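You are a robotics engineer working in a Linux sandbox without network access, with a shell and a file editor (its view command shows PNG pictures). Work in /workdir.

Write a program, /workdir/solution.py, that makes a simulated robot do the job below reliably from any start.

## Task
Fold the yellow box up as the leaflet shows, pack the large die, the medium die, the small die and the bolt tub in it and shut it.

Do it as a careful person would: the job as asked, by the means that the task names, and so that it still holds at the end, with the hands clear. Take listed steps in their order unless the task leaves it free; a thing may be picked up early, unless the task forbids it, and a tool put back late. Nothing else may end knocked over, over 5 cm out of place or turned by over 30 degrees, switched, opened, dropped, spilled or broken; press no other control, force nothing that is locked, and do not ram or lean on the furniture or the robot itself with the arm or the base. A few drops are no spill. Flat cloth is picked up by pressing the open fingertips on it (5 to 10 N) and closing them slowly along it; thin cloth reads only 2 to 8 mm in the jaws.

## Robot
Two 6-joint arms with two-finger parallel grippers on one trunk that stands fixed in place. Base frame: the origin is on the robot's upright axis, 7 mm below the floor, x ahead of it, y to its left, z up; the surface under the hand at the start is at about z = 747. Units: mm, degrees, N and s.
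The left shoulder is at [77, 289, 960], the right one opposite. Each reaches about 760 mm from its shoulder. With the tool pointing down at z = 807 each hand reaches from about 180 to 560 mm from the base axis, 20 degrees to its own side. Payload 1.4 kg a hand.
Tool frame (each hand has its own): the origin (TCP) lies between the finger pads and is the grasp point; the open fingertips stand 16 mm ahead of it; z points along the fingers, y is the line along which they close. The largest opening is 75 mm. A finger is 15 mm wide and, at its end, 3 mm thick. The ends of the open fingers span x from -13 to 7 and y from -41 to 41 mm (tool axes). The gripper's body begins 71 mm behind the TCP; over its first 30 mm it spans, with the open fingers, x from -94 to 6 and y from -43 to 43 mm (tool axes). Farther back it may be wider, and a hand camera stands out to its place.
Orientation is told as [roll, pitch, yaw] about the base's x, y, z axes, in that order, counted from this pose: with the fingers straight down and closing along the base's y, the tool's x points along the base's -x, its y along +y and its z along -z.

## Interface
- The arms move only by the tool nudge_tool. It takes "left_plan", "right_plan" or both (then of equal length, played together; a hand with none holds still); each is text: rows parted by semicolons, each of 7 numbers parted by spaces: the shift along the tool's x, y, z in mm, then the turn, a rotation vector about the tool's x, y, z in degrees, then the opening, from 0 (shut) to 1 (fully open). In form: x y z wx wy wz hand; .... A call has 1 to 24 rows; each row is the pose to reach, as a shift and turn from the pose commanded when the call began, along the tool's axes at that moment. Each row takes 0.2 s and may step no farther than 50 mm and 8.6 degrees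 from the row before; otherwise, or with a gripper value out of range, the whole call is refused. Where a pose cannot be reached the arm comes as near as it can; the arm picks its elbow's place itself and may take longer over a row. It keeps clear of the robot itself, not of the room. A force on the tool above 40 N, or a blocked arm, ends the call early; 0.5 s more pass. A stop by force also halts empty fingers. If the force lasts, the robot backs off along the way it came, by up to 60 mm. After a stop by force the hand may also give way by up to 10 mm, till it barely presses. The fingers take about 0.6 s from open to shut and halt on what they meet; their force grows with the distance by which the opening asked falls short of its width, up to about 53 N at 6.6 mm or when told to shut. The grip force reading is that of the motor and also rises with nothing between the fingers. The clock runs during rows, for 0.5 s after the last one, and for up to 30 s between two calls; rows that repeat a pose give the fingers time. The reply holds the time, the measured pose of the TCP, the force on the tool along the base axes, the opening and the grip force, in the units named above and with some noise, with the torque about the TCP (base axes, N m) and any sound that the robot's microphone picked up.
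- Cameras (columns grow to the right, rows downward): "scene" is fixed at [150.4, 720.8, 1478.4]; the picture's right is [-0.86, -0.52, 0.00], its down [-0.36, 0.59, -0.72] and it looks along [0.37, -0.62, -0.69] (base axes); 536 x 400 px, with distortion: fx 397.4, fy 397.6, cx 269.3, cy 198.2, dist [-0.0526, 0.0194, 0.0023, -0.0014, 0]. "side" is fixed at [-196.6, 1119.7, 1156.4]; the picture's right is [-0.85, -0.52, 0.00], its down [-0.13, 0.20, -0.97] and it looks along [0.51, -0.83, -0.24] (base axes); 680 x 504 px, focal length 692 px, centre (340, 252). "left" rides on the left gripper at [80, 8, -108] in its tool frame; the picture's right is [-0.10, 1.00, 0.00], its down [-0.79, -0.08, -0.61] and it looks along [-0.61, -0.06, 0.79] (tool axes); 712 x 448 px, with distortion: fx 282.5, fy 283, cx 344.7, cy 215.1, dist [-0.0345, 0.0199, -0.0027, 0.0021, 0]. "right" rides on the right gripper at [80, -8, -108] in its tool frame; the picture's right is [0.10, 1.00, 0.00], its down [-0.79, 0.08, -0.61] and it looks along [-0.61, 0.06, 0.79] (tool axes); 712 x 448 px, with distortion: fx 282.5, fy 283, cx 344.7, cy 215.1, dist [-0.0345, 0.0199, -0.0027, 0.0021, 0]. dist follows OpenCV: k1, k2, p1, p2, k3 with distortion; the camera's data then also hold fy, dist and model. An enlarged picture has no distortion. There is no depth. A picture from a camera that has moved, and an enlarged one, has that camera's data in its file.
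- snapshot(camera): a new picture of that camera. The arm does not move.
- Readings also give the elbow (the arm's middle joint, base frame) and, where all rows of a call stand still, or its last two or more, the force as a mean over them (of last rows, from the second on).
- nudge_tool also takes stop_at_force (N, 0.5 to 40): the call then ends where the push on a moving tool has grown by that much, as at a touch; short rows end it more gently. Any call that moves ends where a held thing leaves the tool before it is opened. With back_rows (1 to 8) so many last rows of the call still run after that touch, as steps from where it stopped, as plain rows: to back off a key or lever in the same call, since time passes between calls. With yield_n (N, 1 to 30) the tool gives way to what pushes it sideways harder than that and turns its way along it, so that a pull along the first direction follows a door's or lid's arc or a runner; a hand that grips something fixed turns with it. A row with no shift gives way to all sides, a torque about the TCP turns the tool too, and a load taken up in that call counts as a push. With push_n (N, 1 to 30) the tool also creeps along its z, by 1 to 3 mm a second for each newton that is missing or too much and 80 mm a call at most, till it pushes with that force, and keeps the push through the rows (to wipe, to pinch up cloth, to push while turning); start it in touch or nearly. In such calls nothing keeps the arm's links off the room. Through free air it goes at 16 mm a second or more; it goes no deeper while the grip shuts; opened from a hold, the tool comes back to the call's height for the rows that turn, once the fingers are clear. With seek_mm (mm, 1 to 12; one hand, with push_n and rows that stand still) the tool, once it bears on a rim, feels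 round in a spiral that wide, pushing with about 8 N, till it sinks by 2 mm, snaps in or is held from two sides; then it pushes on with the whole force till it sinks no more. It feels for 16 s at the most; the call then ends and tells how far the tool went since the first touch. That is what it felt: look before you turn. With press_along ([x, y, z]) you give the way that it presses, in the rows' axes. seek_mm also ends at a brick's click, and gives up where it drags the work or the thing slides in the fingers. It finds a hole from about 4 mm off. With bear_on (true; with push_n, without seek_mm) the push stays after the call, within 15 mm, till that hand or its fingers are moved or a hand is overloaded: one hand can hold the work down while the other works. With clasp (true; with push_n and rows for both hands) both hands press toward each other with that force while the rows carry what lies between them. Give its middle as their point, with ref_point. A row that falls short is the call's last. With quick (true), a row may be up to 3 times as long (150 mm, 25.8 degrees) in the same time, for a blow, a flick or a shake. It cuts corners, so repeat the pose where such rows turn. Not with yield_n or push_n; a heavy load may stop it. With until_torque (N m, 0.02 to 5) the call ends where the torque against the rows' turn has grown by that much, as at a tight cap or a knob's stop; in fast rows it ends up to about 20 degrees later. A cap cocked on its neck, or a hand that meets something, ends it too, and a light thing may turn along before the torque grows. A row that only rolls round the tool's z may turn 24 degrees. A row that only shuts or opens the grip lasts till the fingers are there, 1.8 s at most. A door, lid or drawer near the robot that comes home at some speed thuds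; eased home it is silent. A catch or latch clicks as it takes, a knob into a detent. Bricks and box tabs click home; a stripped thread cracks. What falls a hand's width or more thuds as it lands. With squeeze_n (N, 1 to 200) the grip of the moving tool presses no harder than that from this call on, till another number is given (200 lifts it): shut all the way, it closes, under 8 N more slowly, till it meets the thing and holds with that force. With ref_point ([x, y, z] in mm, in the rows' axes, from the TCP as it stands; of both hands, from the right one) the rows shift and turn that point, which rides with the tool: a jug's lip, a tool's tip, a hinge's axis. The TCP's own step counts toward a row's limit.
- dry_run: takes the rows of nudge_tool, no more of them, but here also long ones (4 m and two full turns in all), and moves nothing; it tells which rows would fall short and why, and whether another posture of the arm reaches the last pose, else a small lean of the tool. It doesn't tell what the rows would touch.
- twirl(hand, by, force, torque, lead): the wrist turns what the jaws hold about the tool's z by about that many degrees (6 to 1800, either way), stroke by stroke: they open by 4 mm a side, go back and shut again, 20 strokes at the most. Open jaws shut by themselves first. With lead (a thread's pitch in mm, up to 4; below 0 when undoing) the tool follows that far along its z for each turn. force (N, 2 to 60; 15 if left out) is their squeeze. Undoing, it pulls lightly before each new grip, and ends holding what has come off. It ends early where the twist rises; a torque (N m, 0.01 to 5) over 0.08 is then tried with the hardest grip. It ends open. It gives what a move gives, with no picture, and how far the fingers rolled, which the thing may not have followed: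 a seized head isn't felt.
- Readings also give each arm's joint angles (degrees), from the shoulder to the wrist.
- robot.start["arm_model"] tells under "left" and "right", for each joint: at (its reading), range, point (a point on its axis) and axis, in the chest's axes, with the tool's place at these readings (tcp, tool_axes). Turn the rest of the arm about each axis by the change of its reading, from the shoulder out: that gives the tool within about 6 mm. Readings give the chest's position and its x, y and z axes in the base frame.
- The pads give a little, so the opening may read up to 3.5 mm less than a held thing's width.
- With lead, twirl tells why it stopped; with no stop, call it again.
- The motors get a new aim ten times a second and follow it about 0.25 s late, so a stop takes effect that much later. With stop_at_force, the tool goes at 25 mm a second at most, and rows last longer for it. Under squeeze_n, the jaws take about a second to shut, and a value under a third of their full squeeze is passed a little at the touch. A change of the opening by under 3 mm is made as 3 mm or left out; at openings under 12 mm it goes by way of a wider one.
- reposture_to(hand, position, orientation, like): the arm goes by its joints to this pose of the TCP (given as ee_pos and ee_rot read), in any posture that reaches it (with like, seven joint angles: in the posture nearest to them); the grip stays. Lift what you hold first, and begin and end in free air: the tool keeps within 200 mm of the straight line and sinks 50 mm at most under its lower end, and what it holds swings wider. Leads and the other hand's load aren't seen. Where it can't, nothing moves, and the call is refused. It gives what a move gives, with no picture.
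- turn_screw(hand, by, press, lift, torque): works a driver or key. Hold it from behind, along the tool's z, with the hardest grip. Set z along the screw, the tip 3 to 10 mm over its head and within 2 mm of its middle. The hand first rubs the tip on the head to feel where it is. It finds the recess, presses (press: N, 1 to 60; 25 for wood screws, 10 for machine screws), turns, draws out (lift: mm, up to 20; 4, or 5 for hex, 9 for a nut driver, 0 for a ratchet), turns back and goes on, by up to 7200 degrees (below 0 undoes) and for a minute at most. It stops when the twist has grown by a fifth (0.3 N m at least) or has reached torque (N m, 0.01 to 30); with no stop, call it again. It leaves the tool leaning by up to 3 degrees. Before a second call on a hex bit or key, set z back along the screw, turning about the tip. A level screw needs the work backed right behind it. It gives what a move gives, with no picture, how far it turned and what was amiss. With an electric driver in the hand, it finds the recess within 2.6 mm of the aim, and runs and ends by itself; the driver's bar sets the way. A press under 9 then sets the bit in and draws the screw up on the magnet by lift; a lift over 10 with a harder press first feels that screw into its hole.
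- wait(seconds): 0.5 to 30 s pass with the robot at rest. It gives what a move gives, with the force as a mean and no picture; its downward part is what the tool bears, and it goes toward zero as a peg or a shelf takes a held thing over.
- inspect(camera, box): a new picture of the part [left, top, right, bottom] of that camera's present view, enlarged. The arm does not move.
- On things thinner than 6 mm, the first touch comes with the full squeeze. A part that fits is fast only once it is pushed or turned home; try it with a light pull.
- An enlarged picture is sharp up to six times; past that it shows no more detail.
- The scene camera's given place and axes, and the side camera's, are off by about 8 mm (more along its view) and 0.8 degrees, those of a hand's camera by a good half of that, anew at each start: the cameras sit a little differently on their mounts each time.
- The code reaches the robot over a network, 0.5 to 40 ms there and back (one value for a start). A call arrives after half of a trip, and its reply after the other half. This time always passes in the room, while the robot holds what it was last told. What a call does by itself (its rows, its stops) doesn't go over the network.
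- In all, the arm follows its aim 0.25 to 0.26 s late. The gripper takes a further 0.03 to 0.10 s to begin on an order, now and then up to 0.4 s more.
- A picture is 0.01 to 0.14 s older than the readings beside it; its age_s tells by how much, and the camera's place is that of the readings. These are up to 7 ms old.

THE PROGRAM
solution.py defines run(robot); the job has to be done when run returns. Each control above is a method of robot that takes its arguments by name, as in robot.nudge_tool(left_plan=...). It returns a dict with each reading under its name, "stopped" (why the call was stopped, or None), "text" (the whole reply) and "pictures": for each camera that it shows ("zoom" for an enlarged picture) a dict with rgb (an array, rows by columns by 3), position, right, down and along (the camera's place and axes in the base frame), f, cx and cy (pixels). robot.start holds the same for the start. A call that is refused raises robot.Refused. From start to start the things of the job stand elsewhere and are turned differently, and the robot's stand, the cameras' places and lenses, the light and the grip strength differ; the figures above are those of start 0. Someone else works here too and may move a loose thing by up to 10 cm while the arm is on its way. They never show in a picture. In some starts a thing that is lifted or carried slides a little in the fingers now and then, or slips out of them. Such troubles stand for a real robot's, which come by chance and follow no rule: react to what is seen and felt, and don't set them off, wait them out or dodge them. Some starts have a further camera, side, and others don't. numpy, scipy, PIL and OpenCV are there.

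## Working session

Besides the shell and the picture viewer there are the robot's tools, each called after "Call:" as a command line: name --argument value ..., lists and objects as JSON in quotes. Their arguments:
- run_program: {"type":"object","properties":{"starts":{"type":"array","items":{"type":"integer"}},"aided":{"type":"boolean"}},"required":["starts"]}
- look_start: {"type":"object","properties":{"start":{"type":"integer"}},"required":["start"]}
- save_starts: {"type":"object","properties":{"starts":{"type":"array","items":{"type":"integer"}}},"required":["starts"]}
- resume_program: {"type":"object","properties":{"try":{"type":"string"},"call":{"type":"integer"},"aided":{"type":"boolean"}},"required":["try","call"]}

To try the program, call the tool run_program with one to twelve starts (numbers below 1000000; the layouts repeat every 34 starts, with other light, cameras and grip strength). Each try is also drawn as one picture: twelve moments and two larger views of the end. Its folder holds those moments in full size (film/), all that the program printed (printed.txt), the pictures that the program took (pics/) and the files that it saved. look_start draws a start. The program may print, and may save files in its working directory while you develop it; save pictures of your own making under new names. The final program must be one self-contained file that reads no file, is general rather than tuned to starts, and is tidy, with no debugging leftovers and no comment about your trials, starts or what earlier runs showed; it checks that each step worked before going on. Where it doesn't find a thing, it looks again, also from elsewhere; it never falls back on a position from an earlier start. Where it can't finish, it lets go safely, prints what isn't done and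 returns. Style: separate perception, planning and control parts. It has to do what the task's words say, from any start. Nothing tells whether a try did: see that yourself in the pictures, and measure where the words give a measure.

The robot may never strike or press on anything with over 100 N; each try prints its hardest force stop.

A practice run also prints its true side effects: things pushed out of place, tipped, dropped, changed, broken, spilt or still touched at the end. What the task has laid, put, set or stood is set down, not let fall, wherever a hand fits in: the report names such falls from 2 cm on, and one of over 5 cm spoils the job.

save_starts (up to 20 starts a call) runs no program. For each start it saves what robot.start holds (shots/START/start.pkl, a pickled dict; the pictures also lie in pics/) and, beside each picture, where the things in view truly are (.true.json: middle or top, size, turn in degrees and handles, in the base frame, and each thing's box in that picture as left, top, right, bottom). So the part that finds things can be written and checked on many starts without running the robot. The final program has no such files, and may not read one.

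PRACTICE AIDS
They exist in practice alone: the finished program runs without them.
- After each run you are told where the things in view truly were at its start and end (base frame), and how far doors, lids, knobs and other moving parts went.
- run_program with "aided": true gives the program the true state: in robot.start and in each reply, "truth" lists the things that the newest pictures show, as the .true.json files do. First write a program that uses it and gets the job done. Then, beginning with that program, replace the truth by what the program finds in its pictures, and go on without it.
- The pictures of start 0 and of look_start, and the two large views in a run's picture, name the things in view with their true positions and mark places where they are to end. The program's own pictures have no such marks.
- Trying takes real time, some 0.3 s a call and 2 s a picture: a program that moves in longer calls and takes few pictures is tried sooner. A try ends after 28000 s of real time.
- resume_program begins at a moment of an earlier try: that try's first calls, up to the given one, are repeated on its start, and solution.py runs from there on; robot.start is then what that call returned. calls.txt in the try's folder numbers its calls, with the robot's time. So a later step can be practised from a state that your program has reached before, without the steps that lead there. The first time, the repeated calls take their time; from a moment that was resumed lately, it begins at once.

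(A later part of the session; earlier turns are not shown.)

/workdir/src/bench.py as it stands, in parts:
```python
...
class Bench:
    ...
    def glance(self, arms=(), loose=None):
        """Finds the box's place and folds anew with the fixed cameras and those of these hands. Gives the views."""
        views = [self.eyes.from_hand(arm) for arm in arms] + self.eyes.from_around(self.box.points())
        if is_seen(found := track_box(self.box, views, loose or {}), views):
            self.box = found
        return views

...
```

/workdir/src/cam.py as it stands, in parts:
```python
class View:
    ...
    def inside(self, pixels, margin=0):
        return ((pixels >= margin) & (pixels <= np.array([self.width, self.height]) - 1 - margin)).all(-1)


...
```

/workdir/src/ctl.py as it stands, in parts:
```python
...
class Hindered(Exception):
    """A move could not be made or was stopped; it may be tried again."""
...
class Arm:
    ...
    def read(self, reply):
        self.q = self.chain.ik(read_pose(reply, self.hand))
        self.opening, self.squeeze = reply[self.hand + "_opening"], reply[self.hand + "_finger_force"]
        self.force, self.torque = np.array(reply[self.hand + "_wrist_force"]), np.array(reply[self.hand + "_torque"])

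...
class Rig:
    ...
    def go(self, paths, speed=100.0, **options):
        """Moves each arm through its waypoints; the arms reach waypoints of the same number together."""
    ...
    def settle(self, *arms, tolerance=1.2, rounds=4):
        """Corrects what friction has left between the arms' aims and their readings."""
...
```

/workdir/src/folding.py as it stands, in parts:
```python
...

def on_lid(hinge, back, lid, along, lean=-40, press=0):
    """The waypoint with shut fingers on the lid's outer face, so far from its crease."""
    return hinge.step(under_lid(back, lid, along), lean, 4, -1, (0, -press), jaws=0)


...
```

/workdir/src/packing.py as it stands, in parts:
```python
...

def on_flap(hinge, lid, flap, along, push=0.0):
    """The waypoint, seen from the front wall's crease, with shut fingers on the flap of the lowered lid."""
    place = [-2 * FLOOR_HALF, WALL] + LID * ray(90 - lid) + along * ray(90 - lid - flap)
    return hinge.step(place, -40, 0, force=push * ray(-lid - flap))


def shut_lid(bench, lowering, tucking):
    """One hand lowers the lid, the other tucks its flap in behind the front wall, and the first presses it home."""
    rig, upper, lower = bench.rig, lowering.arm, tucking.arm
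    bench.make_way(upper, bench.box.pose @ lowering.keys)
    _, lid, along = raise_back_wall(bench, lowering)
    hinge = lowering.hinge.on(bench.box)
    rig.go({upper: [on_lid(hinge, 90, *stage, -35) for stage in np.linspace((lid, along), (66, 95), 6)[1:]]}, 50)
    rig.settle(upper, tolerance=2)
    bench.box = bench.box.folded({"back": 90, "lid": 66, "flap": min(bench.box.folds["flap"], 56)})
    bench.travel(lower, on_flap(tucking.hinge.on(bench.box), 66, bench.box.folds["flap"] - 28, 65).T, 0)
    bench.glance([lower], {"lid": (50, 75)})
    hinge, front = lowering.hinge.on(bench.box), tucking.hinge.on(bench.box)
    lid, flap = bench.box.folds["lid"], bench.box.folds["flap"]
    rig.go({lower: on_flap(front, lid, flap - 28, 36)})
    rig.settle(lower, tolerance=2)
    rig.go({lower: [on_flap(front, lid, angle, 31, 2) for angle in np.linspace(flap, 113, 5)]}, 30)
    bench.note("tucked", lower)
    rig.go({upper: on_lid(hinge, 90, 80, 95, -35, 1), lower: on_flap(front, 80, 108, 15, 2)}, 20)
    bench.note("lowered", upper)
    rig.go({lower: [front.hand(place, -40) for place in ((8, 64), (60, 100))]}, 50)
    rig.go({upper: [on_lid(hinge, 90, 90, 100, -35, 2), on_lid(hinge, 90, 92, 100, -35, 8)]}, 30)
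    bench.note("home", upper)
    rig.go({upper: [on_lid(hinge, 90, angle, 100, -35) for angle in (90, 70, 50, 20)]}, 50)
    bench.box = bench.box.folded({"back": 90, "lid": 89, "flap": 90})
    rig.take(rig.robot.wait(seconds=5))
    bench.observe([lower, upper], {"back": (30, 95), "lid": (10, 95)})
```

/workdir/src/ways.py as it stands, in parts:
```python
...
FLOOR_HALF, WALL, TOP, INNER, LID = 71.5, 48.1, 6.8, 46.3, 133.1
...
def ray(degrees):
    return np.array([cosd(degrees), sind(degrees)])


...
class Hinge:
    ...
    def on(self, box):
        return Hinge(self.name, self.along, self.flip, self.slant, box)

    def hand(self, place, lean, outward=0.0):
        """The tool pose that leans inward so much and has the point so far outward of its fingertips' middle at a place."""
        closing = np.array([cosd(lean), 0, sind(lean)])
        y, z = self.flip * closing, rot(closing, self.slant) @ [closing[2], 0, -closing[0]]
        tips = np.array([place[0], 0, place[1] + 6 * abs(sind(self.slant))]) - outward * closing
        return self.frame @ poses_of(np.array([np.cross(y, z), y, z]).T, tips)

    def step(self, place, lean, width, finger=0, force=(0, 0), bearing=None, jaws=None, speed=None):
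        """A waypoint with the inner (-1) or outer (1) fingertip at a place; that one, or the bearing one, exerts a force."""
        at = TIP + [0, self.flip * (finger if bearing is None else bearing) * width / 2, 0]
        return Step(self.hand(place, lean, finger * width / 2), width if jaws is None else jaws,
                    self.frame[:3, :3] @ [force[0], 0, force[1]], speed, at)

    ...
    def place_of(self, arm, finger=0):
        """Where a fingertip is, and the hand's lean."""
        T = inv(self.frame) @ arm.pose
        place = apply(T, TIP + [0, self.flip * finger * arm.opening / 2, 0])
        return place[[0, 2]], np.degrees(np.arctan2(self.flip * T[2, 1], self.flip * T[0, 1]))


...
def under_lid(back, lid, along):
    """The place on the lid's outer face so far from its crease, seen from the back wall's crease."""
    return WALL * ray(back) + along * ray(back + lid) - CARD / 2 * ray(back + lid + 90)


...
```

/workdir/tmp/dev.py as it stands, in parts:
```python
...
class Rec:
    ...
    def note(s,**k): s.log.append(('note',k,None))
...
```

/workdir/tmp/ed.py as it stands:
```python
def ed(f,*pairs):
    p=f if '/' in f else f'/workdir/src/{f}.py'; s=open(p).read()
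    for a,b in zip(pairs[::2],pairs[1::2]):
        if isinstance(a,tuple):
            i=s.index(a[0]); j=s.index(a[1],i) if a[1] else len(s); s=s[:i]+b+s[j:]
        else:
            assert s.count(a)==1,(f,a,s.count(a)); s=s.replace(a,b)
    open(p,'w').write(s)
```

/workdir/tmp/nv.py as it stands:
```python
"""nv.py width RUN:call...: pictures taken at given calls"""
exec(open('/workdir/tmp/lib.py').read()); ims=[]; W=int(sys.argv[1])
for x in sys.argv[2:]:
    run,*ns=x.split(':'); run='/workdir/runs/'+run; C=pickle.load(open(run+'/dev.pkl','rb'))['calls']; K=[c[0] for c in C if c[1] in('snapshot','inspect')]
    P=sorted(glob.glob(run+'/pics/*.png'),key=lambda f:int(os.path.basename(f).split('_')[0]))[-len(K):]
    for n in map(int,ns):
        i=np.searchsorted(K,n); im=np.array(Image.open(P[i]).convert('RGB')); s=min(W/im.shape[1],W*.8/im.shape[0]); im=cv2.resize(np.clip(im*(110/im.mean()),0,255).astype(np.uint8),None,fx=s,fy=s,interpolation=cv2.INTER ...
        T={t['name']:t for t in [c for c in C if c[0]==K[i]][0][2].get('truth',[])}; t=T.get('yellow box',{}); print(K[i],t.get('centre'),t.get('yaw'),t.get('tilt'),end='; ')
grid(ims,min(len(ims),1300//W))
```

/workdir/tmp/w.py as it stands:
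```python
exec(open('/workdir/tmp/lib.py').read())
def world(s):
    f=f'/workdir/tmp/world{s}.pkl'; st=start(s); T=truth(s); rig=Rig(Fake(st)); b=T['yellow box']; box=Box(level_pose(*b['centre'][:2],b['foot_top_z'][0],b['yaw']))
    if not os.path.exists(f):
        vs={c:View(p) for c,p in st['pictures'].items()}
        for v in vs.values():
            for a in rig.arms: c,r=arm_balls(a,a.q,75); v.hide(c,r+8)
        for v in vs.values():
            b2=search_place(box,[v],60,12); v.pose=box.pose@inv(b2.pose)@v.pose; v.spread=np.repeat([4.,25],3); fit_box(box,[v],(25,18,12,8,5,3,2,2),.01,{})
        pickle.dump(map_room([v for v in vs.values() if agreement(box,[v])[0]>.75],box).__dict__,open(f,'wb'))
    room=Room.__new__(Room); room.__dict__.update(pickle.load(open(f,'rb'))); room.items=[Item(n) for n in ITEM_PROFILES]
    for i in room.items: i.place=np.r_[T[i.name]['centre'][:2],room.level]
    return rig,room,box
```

View /workdir/tmp/m.png

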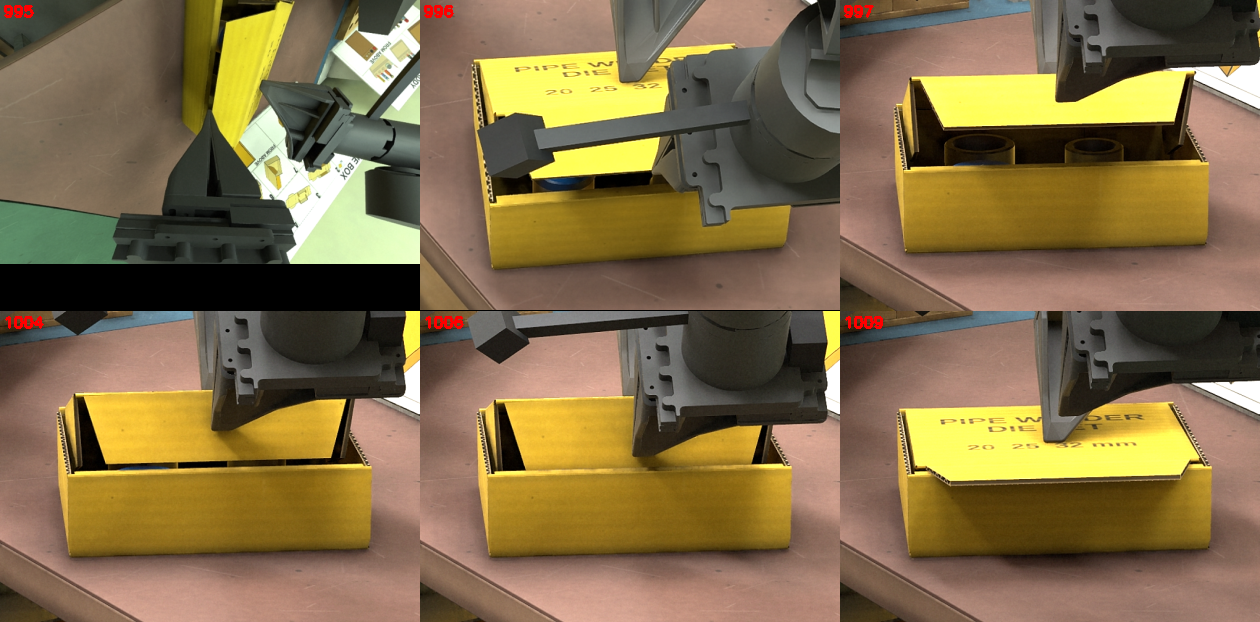

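```bash
cd /workdir
cat > tmp/e.py <<'E'
exec(open('tmp/ed.py').read())
ed('folding','''def on_lid(hinge, back, lid, along, lean=-40, press=0):''','''def on_lid(hinge, back, lid, along, lean=-40, force=(0, 0)):''','lean, 4, -1, (0, -press), jaws=0)','lean, 4, -1, force, jaws=0)')
ed('packing',('def on_flap','def shut_lid'),'''def on_flap(hinge, lid, flap, along, deeper=0.0, force=(0, 0)):
    """The waypoint, seen from the front wall's crease, with shut fingers on the flap of the lowered lid."""
    place = [-2 * FLOOR_HALF - deeper, WALL] + LID * ray(90 - lid) + along * ray(90 - lid - flap)
    return hinge.step(place, -40, 0, force=force)


def tuck_flap(bench, lowering, tucking, deeper):
    """One hand pushes the flap in and the other lowers the lid. Tells whether that sank so far that the flap must be inside."""
    rig, upper, lower = bench.rig, lowering.arm, tucking.arm
    bench.glance([lower], {"lid": (50, 75)})
    hinge, front = lowering.hinge.on(bench.box), tucking.hinge.on(bench.box)
    lid, flap = bench.box.folds["back"] + bench.box.folds["lid"] - 90, bench.box.folds["flap"]
    misread = hinge.place_of(upper)[0][1] - under_lid(90, lid, 95)[1]
    rig.go({lower: on_flap(front, lid, flap - 28, 36)})
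    rig.settle(lower, tolerance=2)
    rig.go({lower: [on_flap(front, lid, angle, 31, more, 2 * ray(-lid - angle)) for angle, more in np.linspace((flap, 0), (113, deeper), 5)]}, 30)
    bench.note("tucked", lower)
    for press in (4, 8):
        rig.go({upper: on_lid(hinge, 90, 80, 95, -35, (-1, -press)), lower: on_flap(front, 80, 108, 15, deeper, (-2, -press / 4))}, 20)
        bench.note("lowered", upper)
        if hinge.place_of(upper)[0][1] - np.clip(misread, -5, 5) < under_lid(90, 78, 95)[1]:
            return True
    rig.go({upper: on_lid(hinge, 90, 64, 95, -35),
            lower: [on_flap(front, 64, *place) for place in ((113, 20, deeper), (70, 34), (flap - 28, 65))]}, 30)
    return False


''',('    bench.glance([lower], {"lid": (50, 75)})\n    hinge, front = lowering.hinge.on(bench.box), tucking.hinge.on(bench.box)\n    lid, flap = bench.box.folds["lid"]','    bench.note("home"'),'''    if not any(tuck_flap(bench, lowering, tucking, deeper) for deeper in (6, 11, 16)):
        raise Hindered("the flap does not go in")
    hinge, front = lowering.hinge.on(bench.box), tucking.hinge.on(bench.box)
    rig.go({lower: [front.hand(place, -40) for place in ((8, 64), (60, 100))]}, 50)
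    rig.go({upper: [on_lid(hinge, 90, 90, 100, -35, (0, -4)), on_lid(hinge, 90, 92, 100, -35, (0, -8))]}, 30)
''')
E
python tmp/e.py; python tmp/lg.py 130_start40 700 | grep -vE "find#|pinched|^\s+\[|spot|pack" | sed -E 's/ ?(top|inner)=[0-9]+(\(seen [0-9]+\))?//g; s/\[#[0-9]+\]//g' | cut -c1-190 | head -32; grep -B3 -A2 "40 N" runs/130_start48/dev.txt | cut -c1-170
```

```text
== 130_start40 
#725 back l:
   pushed#733 tip [ 32.8  28.1 139.9] dev [-2.2  5.8 -4.6] op 0.0 back=91 lid=25 flap=50 39,9 [#738 ag0.69]
   settle#778 l [23.1, 19.3]
PRINT #778 Trying again: something is in the left hand's way  [#790 ag0.36 moved 14/10 back=18(seen 37) lid=57(seen 11) flap=47(seen 56)]
  examined#790 front=90 back=37 lid=11 flap=56 ns=89 nfe=90 nbe=92 nw=91 fs=90 ffe=90 fbe=90 fw=99
   settle#840 r [4.0, 2.0, 6.1, 4.4, 3.9]
#863 t=1731 shut - 64 [#877 ag0.45 lid=106(seen 64) nw=107(seen 90) fw=112(seen 99)]
   tucked#881 tip [-27.  -44.7  72.9] dev [-2.   5.1 -3.6] op 0.0 lid=107 flap=59 nw=106 fw=111
   lowered#883 tip [  1.5 -18.3  72.5] dev [1.6 1.9 3.6] op 0.0 lid=113 flap=54 fw=109
   home#886 tip [  1.  -23.2  61. ] dev [ 1.   3.7 12.1] op 0.0 lid=113 flap=55 nw=126 fw=127 43,80 [#893 ag0.68]
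#893 t=1785 shut -
   settle#900 l [9.0, 7.8, 3.1, 1.5] 55 [#905 ag0.07 moved 191/30 back=49(seen 90) lid=71(seen 55) nbe=115(seen 92) nw=95(seen 102) fbe=109(seen 90) POSE OFF 237.1/24.3]
   tucked#911 tip [-22.9 -54.9  67.6] dev [ 2.1 -4.3 -5.1] op 0.0 back=47 lid=71 flap=79 nbe=103 nw=95 fbe=103 fw=99
   lowered#913 tip [ -1.9 -10.7  85.2] dev [-1.9  9.4 16.4] op 0.0 back=45 lid=74 flap=82 nbe=110 nw=95 fbe=105 fw=99
   home#916 tip [ -3.1 -22.4  47.5] dev [-3.1  4.4 -1.4] op 0.0 back=28 lid=127 nw=105 fbe=170 fw=108 55,55 [#923 ag0.57 moved 91/6 lid=71(seen 55) flap=54(seen 47) nw=95(seen 105)] 26,69 [#
  examined#932 front=90 back=25 lid=70 flap=54 ns=88 nfe=90 nbe=103 nw=95 fs=90 ffe=90 fbe=101 fw=99 WAS flap=90
#932 t=1867 shut -
   settle#940 l [12.9, 10.1, 4.1, 0.5] 50 [#945 ag0.15 moved 185/46 back=44(seen 92) lid=75(seen 50) nbe=115(seen 103) fbe=108(seen 101) POSE OFF 170.9/45.9]
   tucked#950 tip [  0.6 -52.6  70.1] dev [ 0.6 -2.  -3.9] op 0.0 back=41 lid=76 flap=75 nbe=108
   lowered#952 tip [ -1.5 -13.3  83.5] dev [-1.5  6.9 17. ] op 0.0 back=43 lid=76 flap=83 nbe=121 fbe=114
   home#955 tip [ -3.  -30.3  48. ] dev [-3.  -3.5  1.6] op 0.0 back=31 lid=127 flap=42 nbe=172 nw=106 fbe=171 fw=110 55,47 [#962 ag0.22 moved 10/3 lid=75(seen 47) flap=42(seen -0) POSE OFF 
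  examined#971 front=90 back=67 lid=7 flap=90 ns=88 nfe=90 nbe=103 nw=96 fs=91 ffe=90 fbe=101 fw=99
PRINT #971 Not done: the box is not to be seen on the table
END #977 t=1999 wall 1967
  see#159 (413,222,-10) fs=11 agree 0.98/577
#159 t=336/283 far_side l (0, -1, 0) 
   [164]  stopped in row 22 (left hand): the force on the tool passed its limit 
PRINT #164 Trying again: stopped in row 22 (left hand): the force on the tool passed its limit at 40 N (the readings are from after the stop); the commanded pose is now t
  see#176 (409,223,-11)  agree 0.98/830
  examined#176 ns=61 fs=15
```

```bash
cd /workdir && wc -l src/* && cat src/packing.py && cat src/job.py
```

```text
     1 src/ORDER
   211 src/bench.py
   127 src/blank.py
    57 src/calib.py
    66 src/cam.py
   202 src/ctl.py
   258 src/folding.py
    87 src/items.py
   170 src/job.py
   176 src/kin.py
   115 src/packing.py
    53 src/percept.py
   110 src/plan.py
    86 src/shape.py
    76 src/table.py
   186 src/track.py
   375 src/ways.py
  2356 total
def take_up(bench, item, places):
    """Finds an item close by, grips it and lifts it. Gives the arm, the place to take it to and the tool pose there."""
    rig, width = bench.rig, min(2 * item.radius + GRIP_ROOM, JAWS)
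    for _ in range(4):
        arm, grip, place, release, _ = best_transfer(bench.room, bench.box, rig.arms, item, places)
        bench.make_way(arm, np.array([grip, release]))
        bench.travel(arm, grip @ APPROACH, width)
        rig.settle(arm, tolerance=3)
        seen_at, likeness, _ = pinpoint(item, item.place, [bench.eyes.from_hand(arm)], bench.box)
        if likeness > ITEM_SEEN and np.linalg.norm(seen_at - item.place) < 10:
            break
        bench.find([item])
    else:
        raise Hindered(f"the {item.name} does not stay in sight")
    grip, item.place = pose(p=seen_at - item.place) @ grip, seen_at
    rig.go({arm: [grip @ APPROACH, grip @ pose(p=(0, 0, -10))]}, 60)
    rig.settle(arm, tolerance=2)
    rig.go({arm: grip}, 40)
    rig.set_grip({arm: 0}, squeeze_n=25 if item.lidded else 45)
    check_hold(arm, item)
    item.place = None
    rig.go({arm: Step(arm.pose_at(raised(arm, grip, bench.room.level + 50)), force=(0, 0, item.weight))}, 80)
    return arm, place, release


def check_hold(arm, item):
    if arm.opening < item.radius:
        raise Hindered(f"the {item.name} is not in the hand")


def transfer(bench, item, places):
    """Takes an item to the best of some places and sets it down there."""
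    rig = bench.rig
    arm, place, release = take_up(bench, item, places)
    bench.travel(arm, above(release, OVER_WALL), weight=item.weight)
    rig.settle(arm, tolerance=2)
    check_hold(arm, item)
    rig.go({arm: [Step(above(release, 8), force=(0, 0, item.weight)), Step(release, force=(0, 0, -3), speed=15)]}, 50)
    check_hold(arm, item)
    width = arm.opening + 12
    rig.go({arm: [Step(release, width)] * 3 + [above(release, OVER_WALL)]}, 70, squeeze_n=200)
    item.place = place
    rig.set_grip({arm: 1})
    item.place, likeness, _ = pinpoint(item, place, [bench.eyes.from_hand(arm)], bench.box)
    if likeness < ITEM_SEEN:
        bench.find([item])


def set_aside(bench, item):
    """Stands an item on a free part of the table that is easy to reach."""
    transfer(bench, item, free_places(bench.room, bench.box, bench.rig.right, item))


def is_packed(box, item):
    return (np.abs(apply(inv(box.pose), item.place)[:2] - [0, 2]) + item.radius < [74, 54]).all()


def pack(bench, item):
    """Puts an item into a free corner of the box; one that stands too far off is first brought nearer."""
    room, box = bench.room, bench.box
    corners = free_corners(room, box, item)
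    if best_transfer(room, box, bench.rig.arms, item, corners)[-1] > 25 and not item.fetched:
        item.fetched = True
        set_aside(bench, item)
    else:
        transfer(bench, item, corners)


def on_flap(hinge, lid, flap, along, deeper=0.0, force=(0, 0)):
    """The waypoint, seen from the front wall's crease, with shut fingers on the flap of the lowered lid."""
    place = [-2 * FLOOR_HALF - deeper, WALL] + LID * ray(90 - lid) + along * ray(90 - lid - flap)
    return hinge.step(place, -40, 0, force=force)


def tuck_flap(bench, lowering, tucking, deeper):
    """One hand pushes the flap in and the other lowers the lid. Tells whether that sank so far that the flap must be inside."""
    rig, upper, lower = bench.rig, lowering.arm, tucking.arm
    bench.glance([lower], {"lid": (50, 75)})
    hinge, front = lowering.hinge.on(bench.box), tucking.hinge.on(bench.box)
    lid, flap = bench.box.folds["back"] + bench.box.folds["lid"] - 90, bench.box.folds["flap"]
    misread = hinge.place_of(upper)[0][1] - under_lid(90, lid, 95)[1]
    rig.go({lower: on_flap(front, lid, flap - 28, 36)})
    rig.settle(lower, tolerance=2)
    rig.go({lower: [on_flap(front, lid, angle, 31, more, 2 * ray(-lid - angle)) for angle, more in np.linspace((flap, 0), (113, deeper), 5)]}, 30)
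    bench.note("tucked", lower)
    for press in (4, 8):
        rig.go({upper: on_lid(hinge, 90, 80, 95, -35, (-1, -press)), lower: on_flap(front, 80, 108, 15, deeper, (-2, -press / 4))}, 20)
        bench.note("lowered", upper)
        if hinge.place_of(upper)[0][1] - np.clip(misread, -5, 5) < under_lid(90, 78, 95)[1]:
            return True
    rig.go({upper: on_lid(hinge, 90, 64, 95, -35),
            lower: [on_flap(front, 64, *place) for place in ((113, 20, deeper), (70, 34), (flap - 28, 65))]}, 30)
    return False


def shut_lid(bench, lowering, tucking):
    """One hand lowers the lid, the other tucks its flap in behind the front wall, and the first presses it home."""
    rig, upper, lower = bench.rig, lowering.arm, tucking.arm
    bench.make_way(upper, bench.box.pose @ lowering.keys)
    _, lid, along = raise_back_wall(bench, lowering)
    hinge = lowering.hinge.on(bench.box)
    rig.go({upper: [on_lid(hinge, 90, *stage, -35) for stage in np.linspace((lid, along), (66, 95), 6)[1:]]}, 50)
    rig.settle(upper, tolerance=2)
    bench.box = bench.box.folded({"back": 90, "lid": 66, "flap": min(bench.box.folds["flap"], 56)})
    bench.travel(lower, on_flap(tucking.hinge.on(bench.box), 66, bench.box.folds["flap"] - 28, 65).T, 0)
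    if not any(tuck_flap(bench, lowering, tucking, deeper) for deeper in (6, 11, 16)):
        raise Hindered("the flap does not go in")
    hinge, front = lowering.hinge.on(bench.box), tucking.hinge.on(bench.box)
    rig.go({lower: [front.hand(place, -40) for place in ((8, 64), (60, 100))]}, 50)
    rig.go({upper: [on_lid(hinge, 90, 90, 100, -35, (0, -4)), on_lid(hinge, 90, 92, 100, -35, (0, -8))]}, 30)
    bench.note("home", upper)
    rig.go({upper: [on_lid(hinge, 90, angle, 100, -35) for angle in (90, 70, 50, 20)]}, 50)
    bench.box = bench.box.folded({"back": 90, "lid": 89, "flap": 90})
    rig.take(rig.robot.wait(seconds=5))
    bench.observe([lower, upper], {"back": (30, 95), "lid": (10, 95)})
COST_LIMITS = (7, 15, 40)


class Task:
    """One step of the job: the least angles that it has to leave, the plans by which it can be done, and the move that does it.

    The tasks that it needs have to be still in order whenever it is begun."""

    def __init__(self, label, least, plans, act, tries, needs=()):
        self.label, self.least, self.plans, self.act, self.tries, self.needs = label, least, plans, act, tries, needs
        self.leeway = 0

    def done(self, folds):
        """A crease that has been folded far enough, or as far as it will go, may sag a little."""
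        lack = max(angle - folds[name] for name, angle in self.least.items())
        if lack < 0 or not self.tries:
            self.leeway = 4 if self.tries else 9
        return lack < self.leeway


def folding_stages(bench):
    """The leaflet's steps in their order; the tasks within a stage may be done in any order."""
    arms, rig = bench.rig.arms, bench.rig

    def task(label, least, move, act, tries, needs=()):
        return Task(label, least, lambda folds: [[move]], partial(act, bench), tries, needs)

    def crease(name, goal, enough):
        low, steep = (bending(arms, name, steepest) for steepest in (STEEP, 90))
        return Task(name, {name: enough}, lambda folds: [[low if folds[name] < STEEP else steep]], partial(bend, bench, goal=goal), 12)

    def ear(name, enough):
        return Task(name, {name: enough}, lambda folds: ear_plans(arms, name, folds[name]), partial(turn_ear, bench, name=name), 7)

    front_ears = [ear("near_front_ear", 77), ear("far_front_ear", 77)]
    back_ears = [ear("near_back_ear", 85), ear("far_back_ear", 85)]
    return [
        [crease("near_side", 168, 81), crease("far_side", 168, 81)],
        front_ears + back_ears,
        [task("front", {"front": 25}, front_raising(rig.right), raise_front, 7, front_ears)],
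        [task("roll", {"front": 84, "roll": 165}, front_rolling(rig.right), roll_front, 7, front_ears)],
        [crease("near_wing", 180, 90), crease("far_wing", 180, 90), crease("flap", 108, 50)],
        [task("lid", {"back": 14}, lid_lifting(arms), lift_lid, 4, back_ears)],
        [task("back", {"back": 34}, lid_pushing(rig.left), push_lid_up, 4)],
    ]


def perform(bench, task, way, pin):
    """Does one move, with the other hand pinning the box or out of the way."""
    helper = bench.other(way.arm)
    task.tries -= 1
    if pin is None:
        bench.make_way(way.arm, bench.box.pose @ way.keys)
    else:
        bench.pin(helper, bench.box.pose @ pin)
        bench.glance()
    try:
        task.act(way)
    except Hindered:
        way.cost += 3
        raise
    bench.unpin()


def bring_in_reach(bench, choices, later=()):
    """Of some tasks, each given by its plans, the number of the easiest with its way and pin, if one is in reach.

    Otherwise the box is shifted or an item cleared out of its way, and None is given."""
    room, arms = bench.room, bench.rig.arms
    options = [(k, *best_start(room, bench.box, plans, arms)) for k, plans in enumerate(choices)]
    *best, cost = min(options, key=lambda option: option[-1])
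    for limit in COST_LIMITS:
        if cost < limit:
            return best
        if limit == COST_LIMITS[0]:
            with suppress(GiveUp):
                bench.find(room.items)
        if berth := best_berth(room, bench.box, arms, choices, later, limit):
            return relocate(bench, *berth)
        if limit > COST_LIMITS[0] and (item := item_in_the_way(room, bench.box, arms, choices, limit)):
            return set_aside(bench, item)
    raise GiveUp("the box cannot be brought within reach")


def persist(bench, step, tries):
    """Repeats a step till it tells that nothing is left to do; after a hindrance the hands let go and all is looked at anew."""
    hindered = False
    for _ in range(tries):
        try:
            if hindered:
                bench.let_go()
                bench.examine()
                bench.find(bench.room.items)
            hindered = False
            if step():
                return True
        except Hindered as trouble:
            print("Trying again:", trouble)
            hindered = True
    return False


def fold_next(bench, stage, later):
    """Does one move for the easiest open task of a stage; tells whether the cameras show none to be open."""
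    if len(stage) > 1 and all(task.done(bench.box.folds) for task in stage):
        bench.examine()
    folds = bench.box.folds
    left = [task for task in stage if not task.done(folds)]
    if undone := [need for task in left for need in task.needs if not need.done(folds)]:
        left, later = undone, left + later
    for task in left:
        if not task.tries:
            raise GiveUp(f"the {task.label} does not fold")
    if left and (easiest := bring_in_reach(bench, *([task.plans(folds) for task in tasks] for tasks in (left, later)))):
        perform(bench, left[easiest[0]], *easiest[1:])
    return not left


def last_moves(rig):
    return [lid_lowering(rig.left), flap_tucking(rig.right), stowing(rig.right)]


def pack_next(bench):
    """Packs the first item that is not in the box; tells whether a last look shows them all in it."""
    left = [item for item in bench.room.items if not is_packed(bench.box, item)]
    if len(left) == len(bench.room.items) and not bring_in_reach(bench, [[last_moves(bench.rig)]]):
        return False
    if left:
        pack(bench, left[0])
    else:
        bench.find(bench.room.items)
    bench.glance([bench.rig.right])
    return not left and all(is_packed(bench.box, item) for item in bench.room.items)


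def shut_next(bench):
    """Shuts the lid unless the cameras show it shut, and tells whether they do."""
    if not is_shut(bench.box):
        shut_lid(bench, *(best_way(bench.room, bench.box, move, bench.rig.arms)[0] for move in last_moves(bench.rig)[:2]))
    return is_shut(bench.box)


def is_shut(box):
    return box.folds["back"] > 82 and box.folds["back"] + box.folds["lid"] > 175


def do_job(bench):
    bench.survey()
    stages = folding_stages(bench)
    for k, stage in enumerate(stages):
        if not persist(bench, partial(fold_next, bench, stage, sum(stages[k + 1:], [])), 12 + 14 * len(stage)):
            raise GiveUp("the box is not folded up")
    if not persist(bench, partial(pack_next, bench), 26):
        raise GiveUp("the box is not packed")
    if not persist(bench, partial(shut_next, bench), 4):
        raise GiveUp("the lid does not stay shut")


def run(robot):
    bench = Bench(robot)
    try:
        do_job(bench)
        print("The box is folded, packed and shut.")
    except (GiveUp, Hindered, robot.Refused) as trouble:
        print("Not done:", trouble)
        with suppress(robot.Refused):
            bench.let_go()
    for arm in bench.rig.arms:
        with suppress(Hindered, robot.Refused):
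            bench.park(arm)
```

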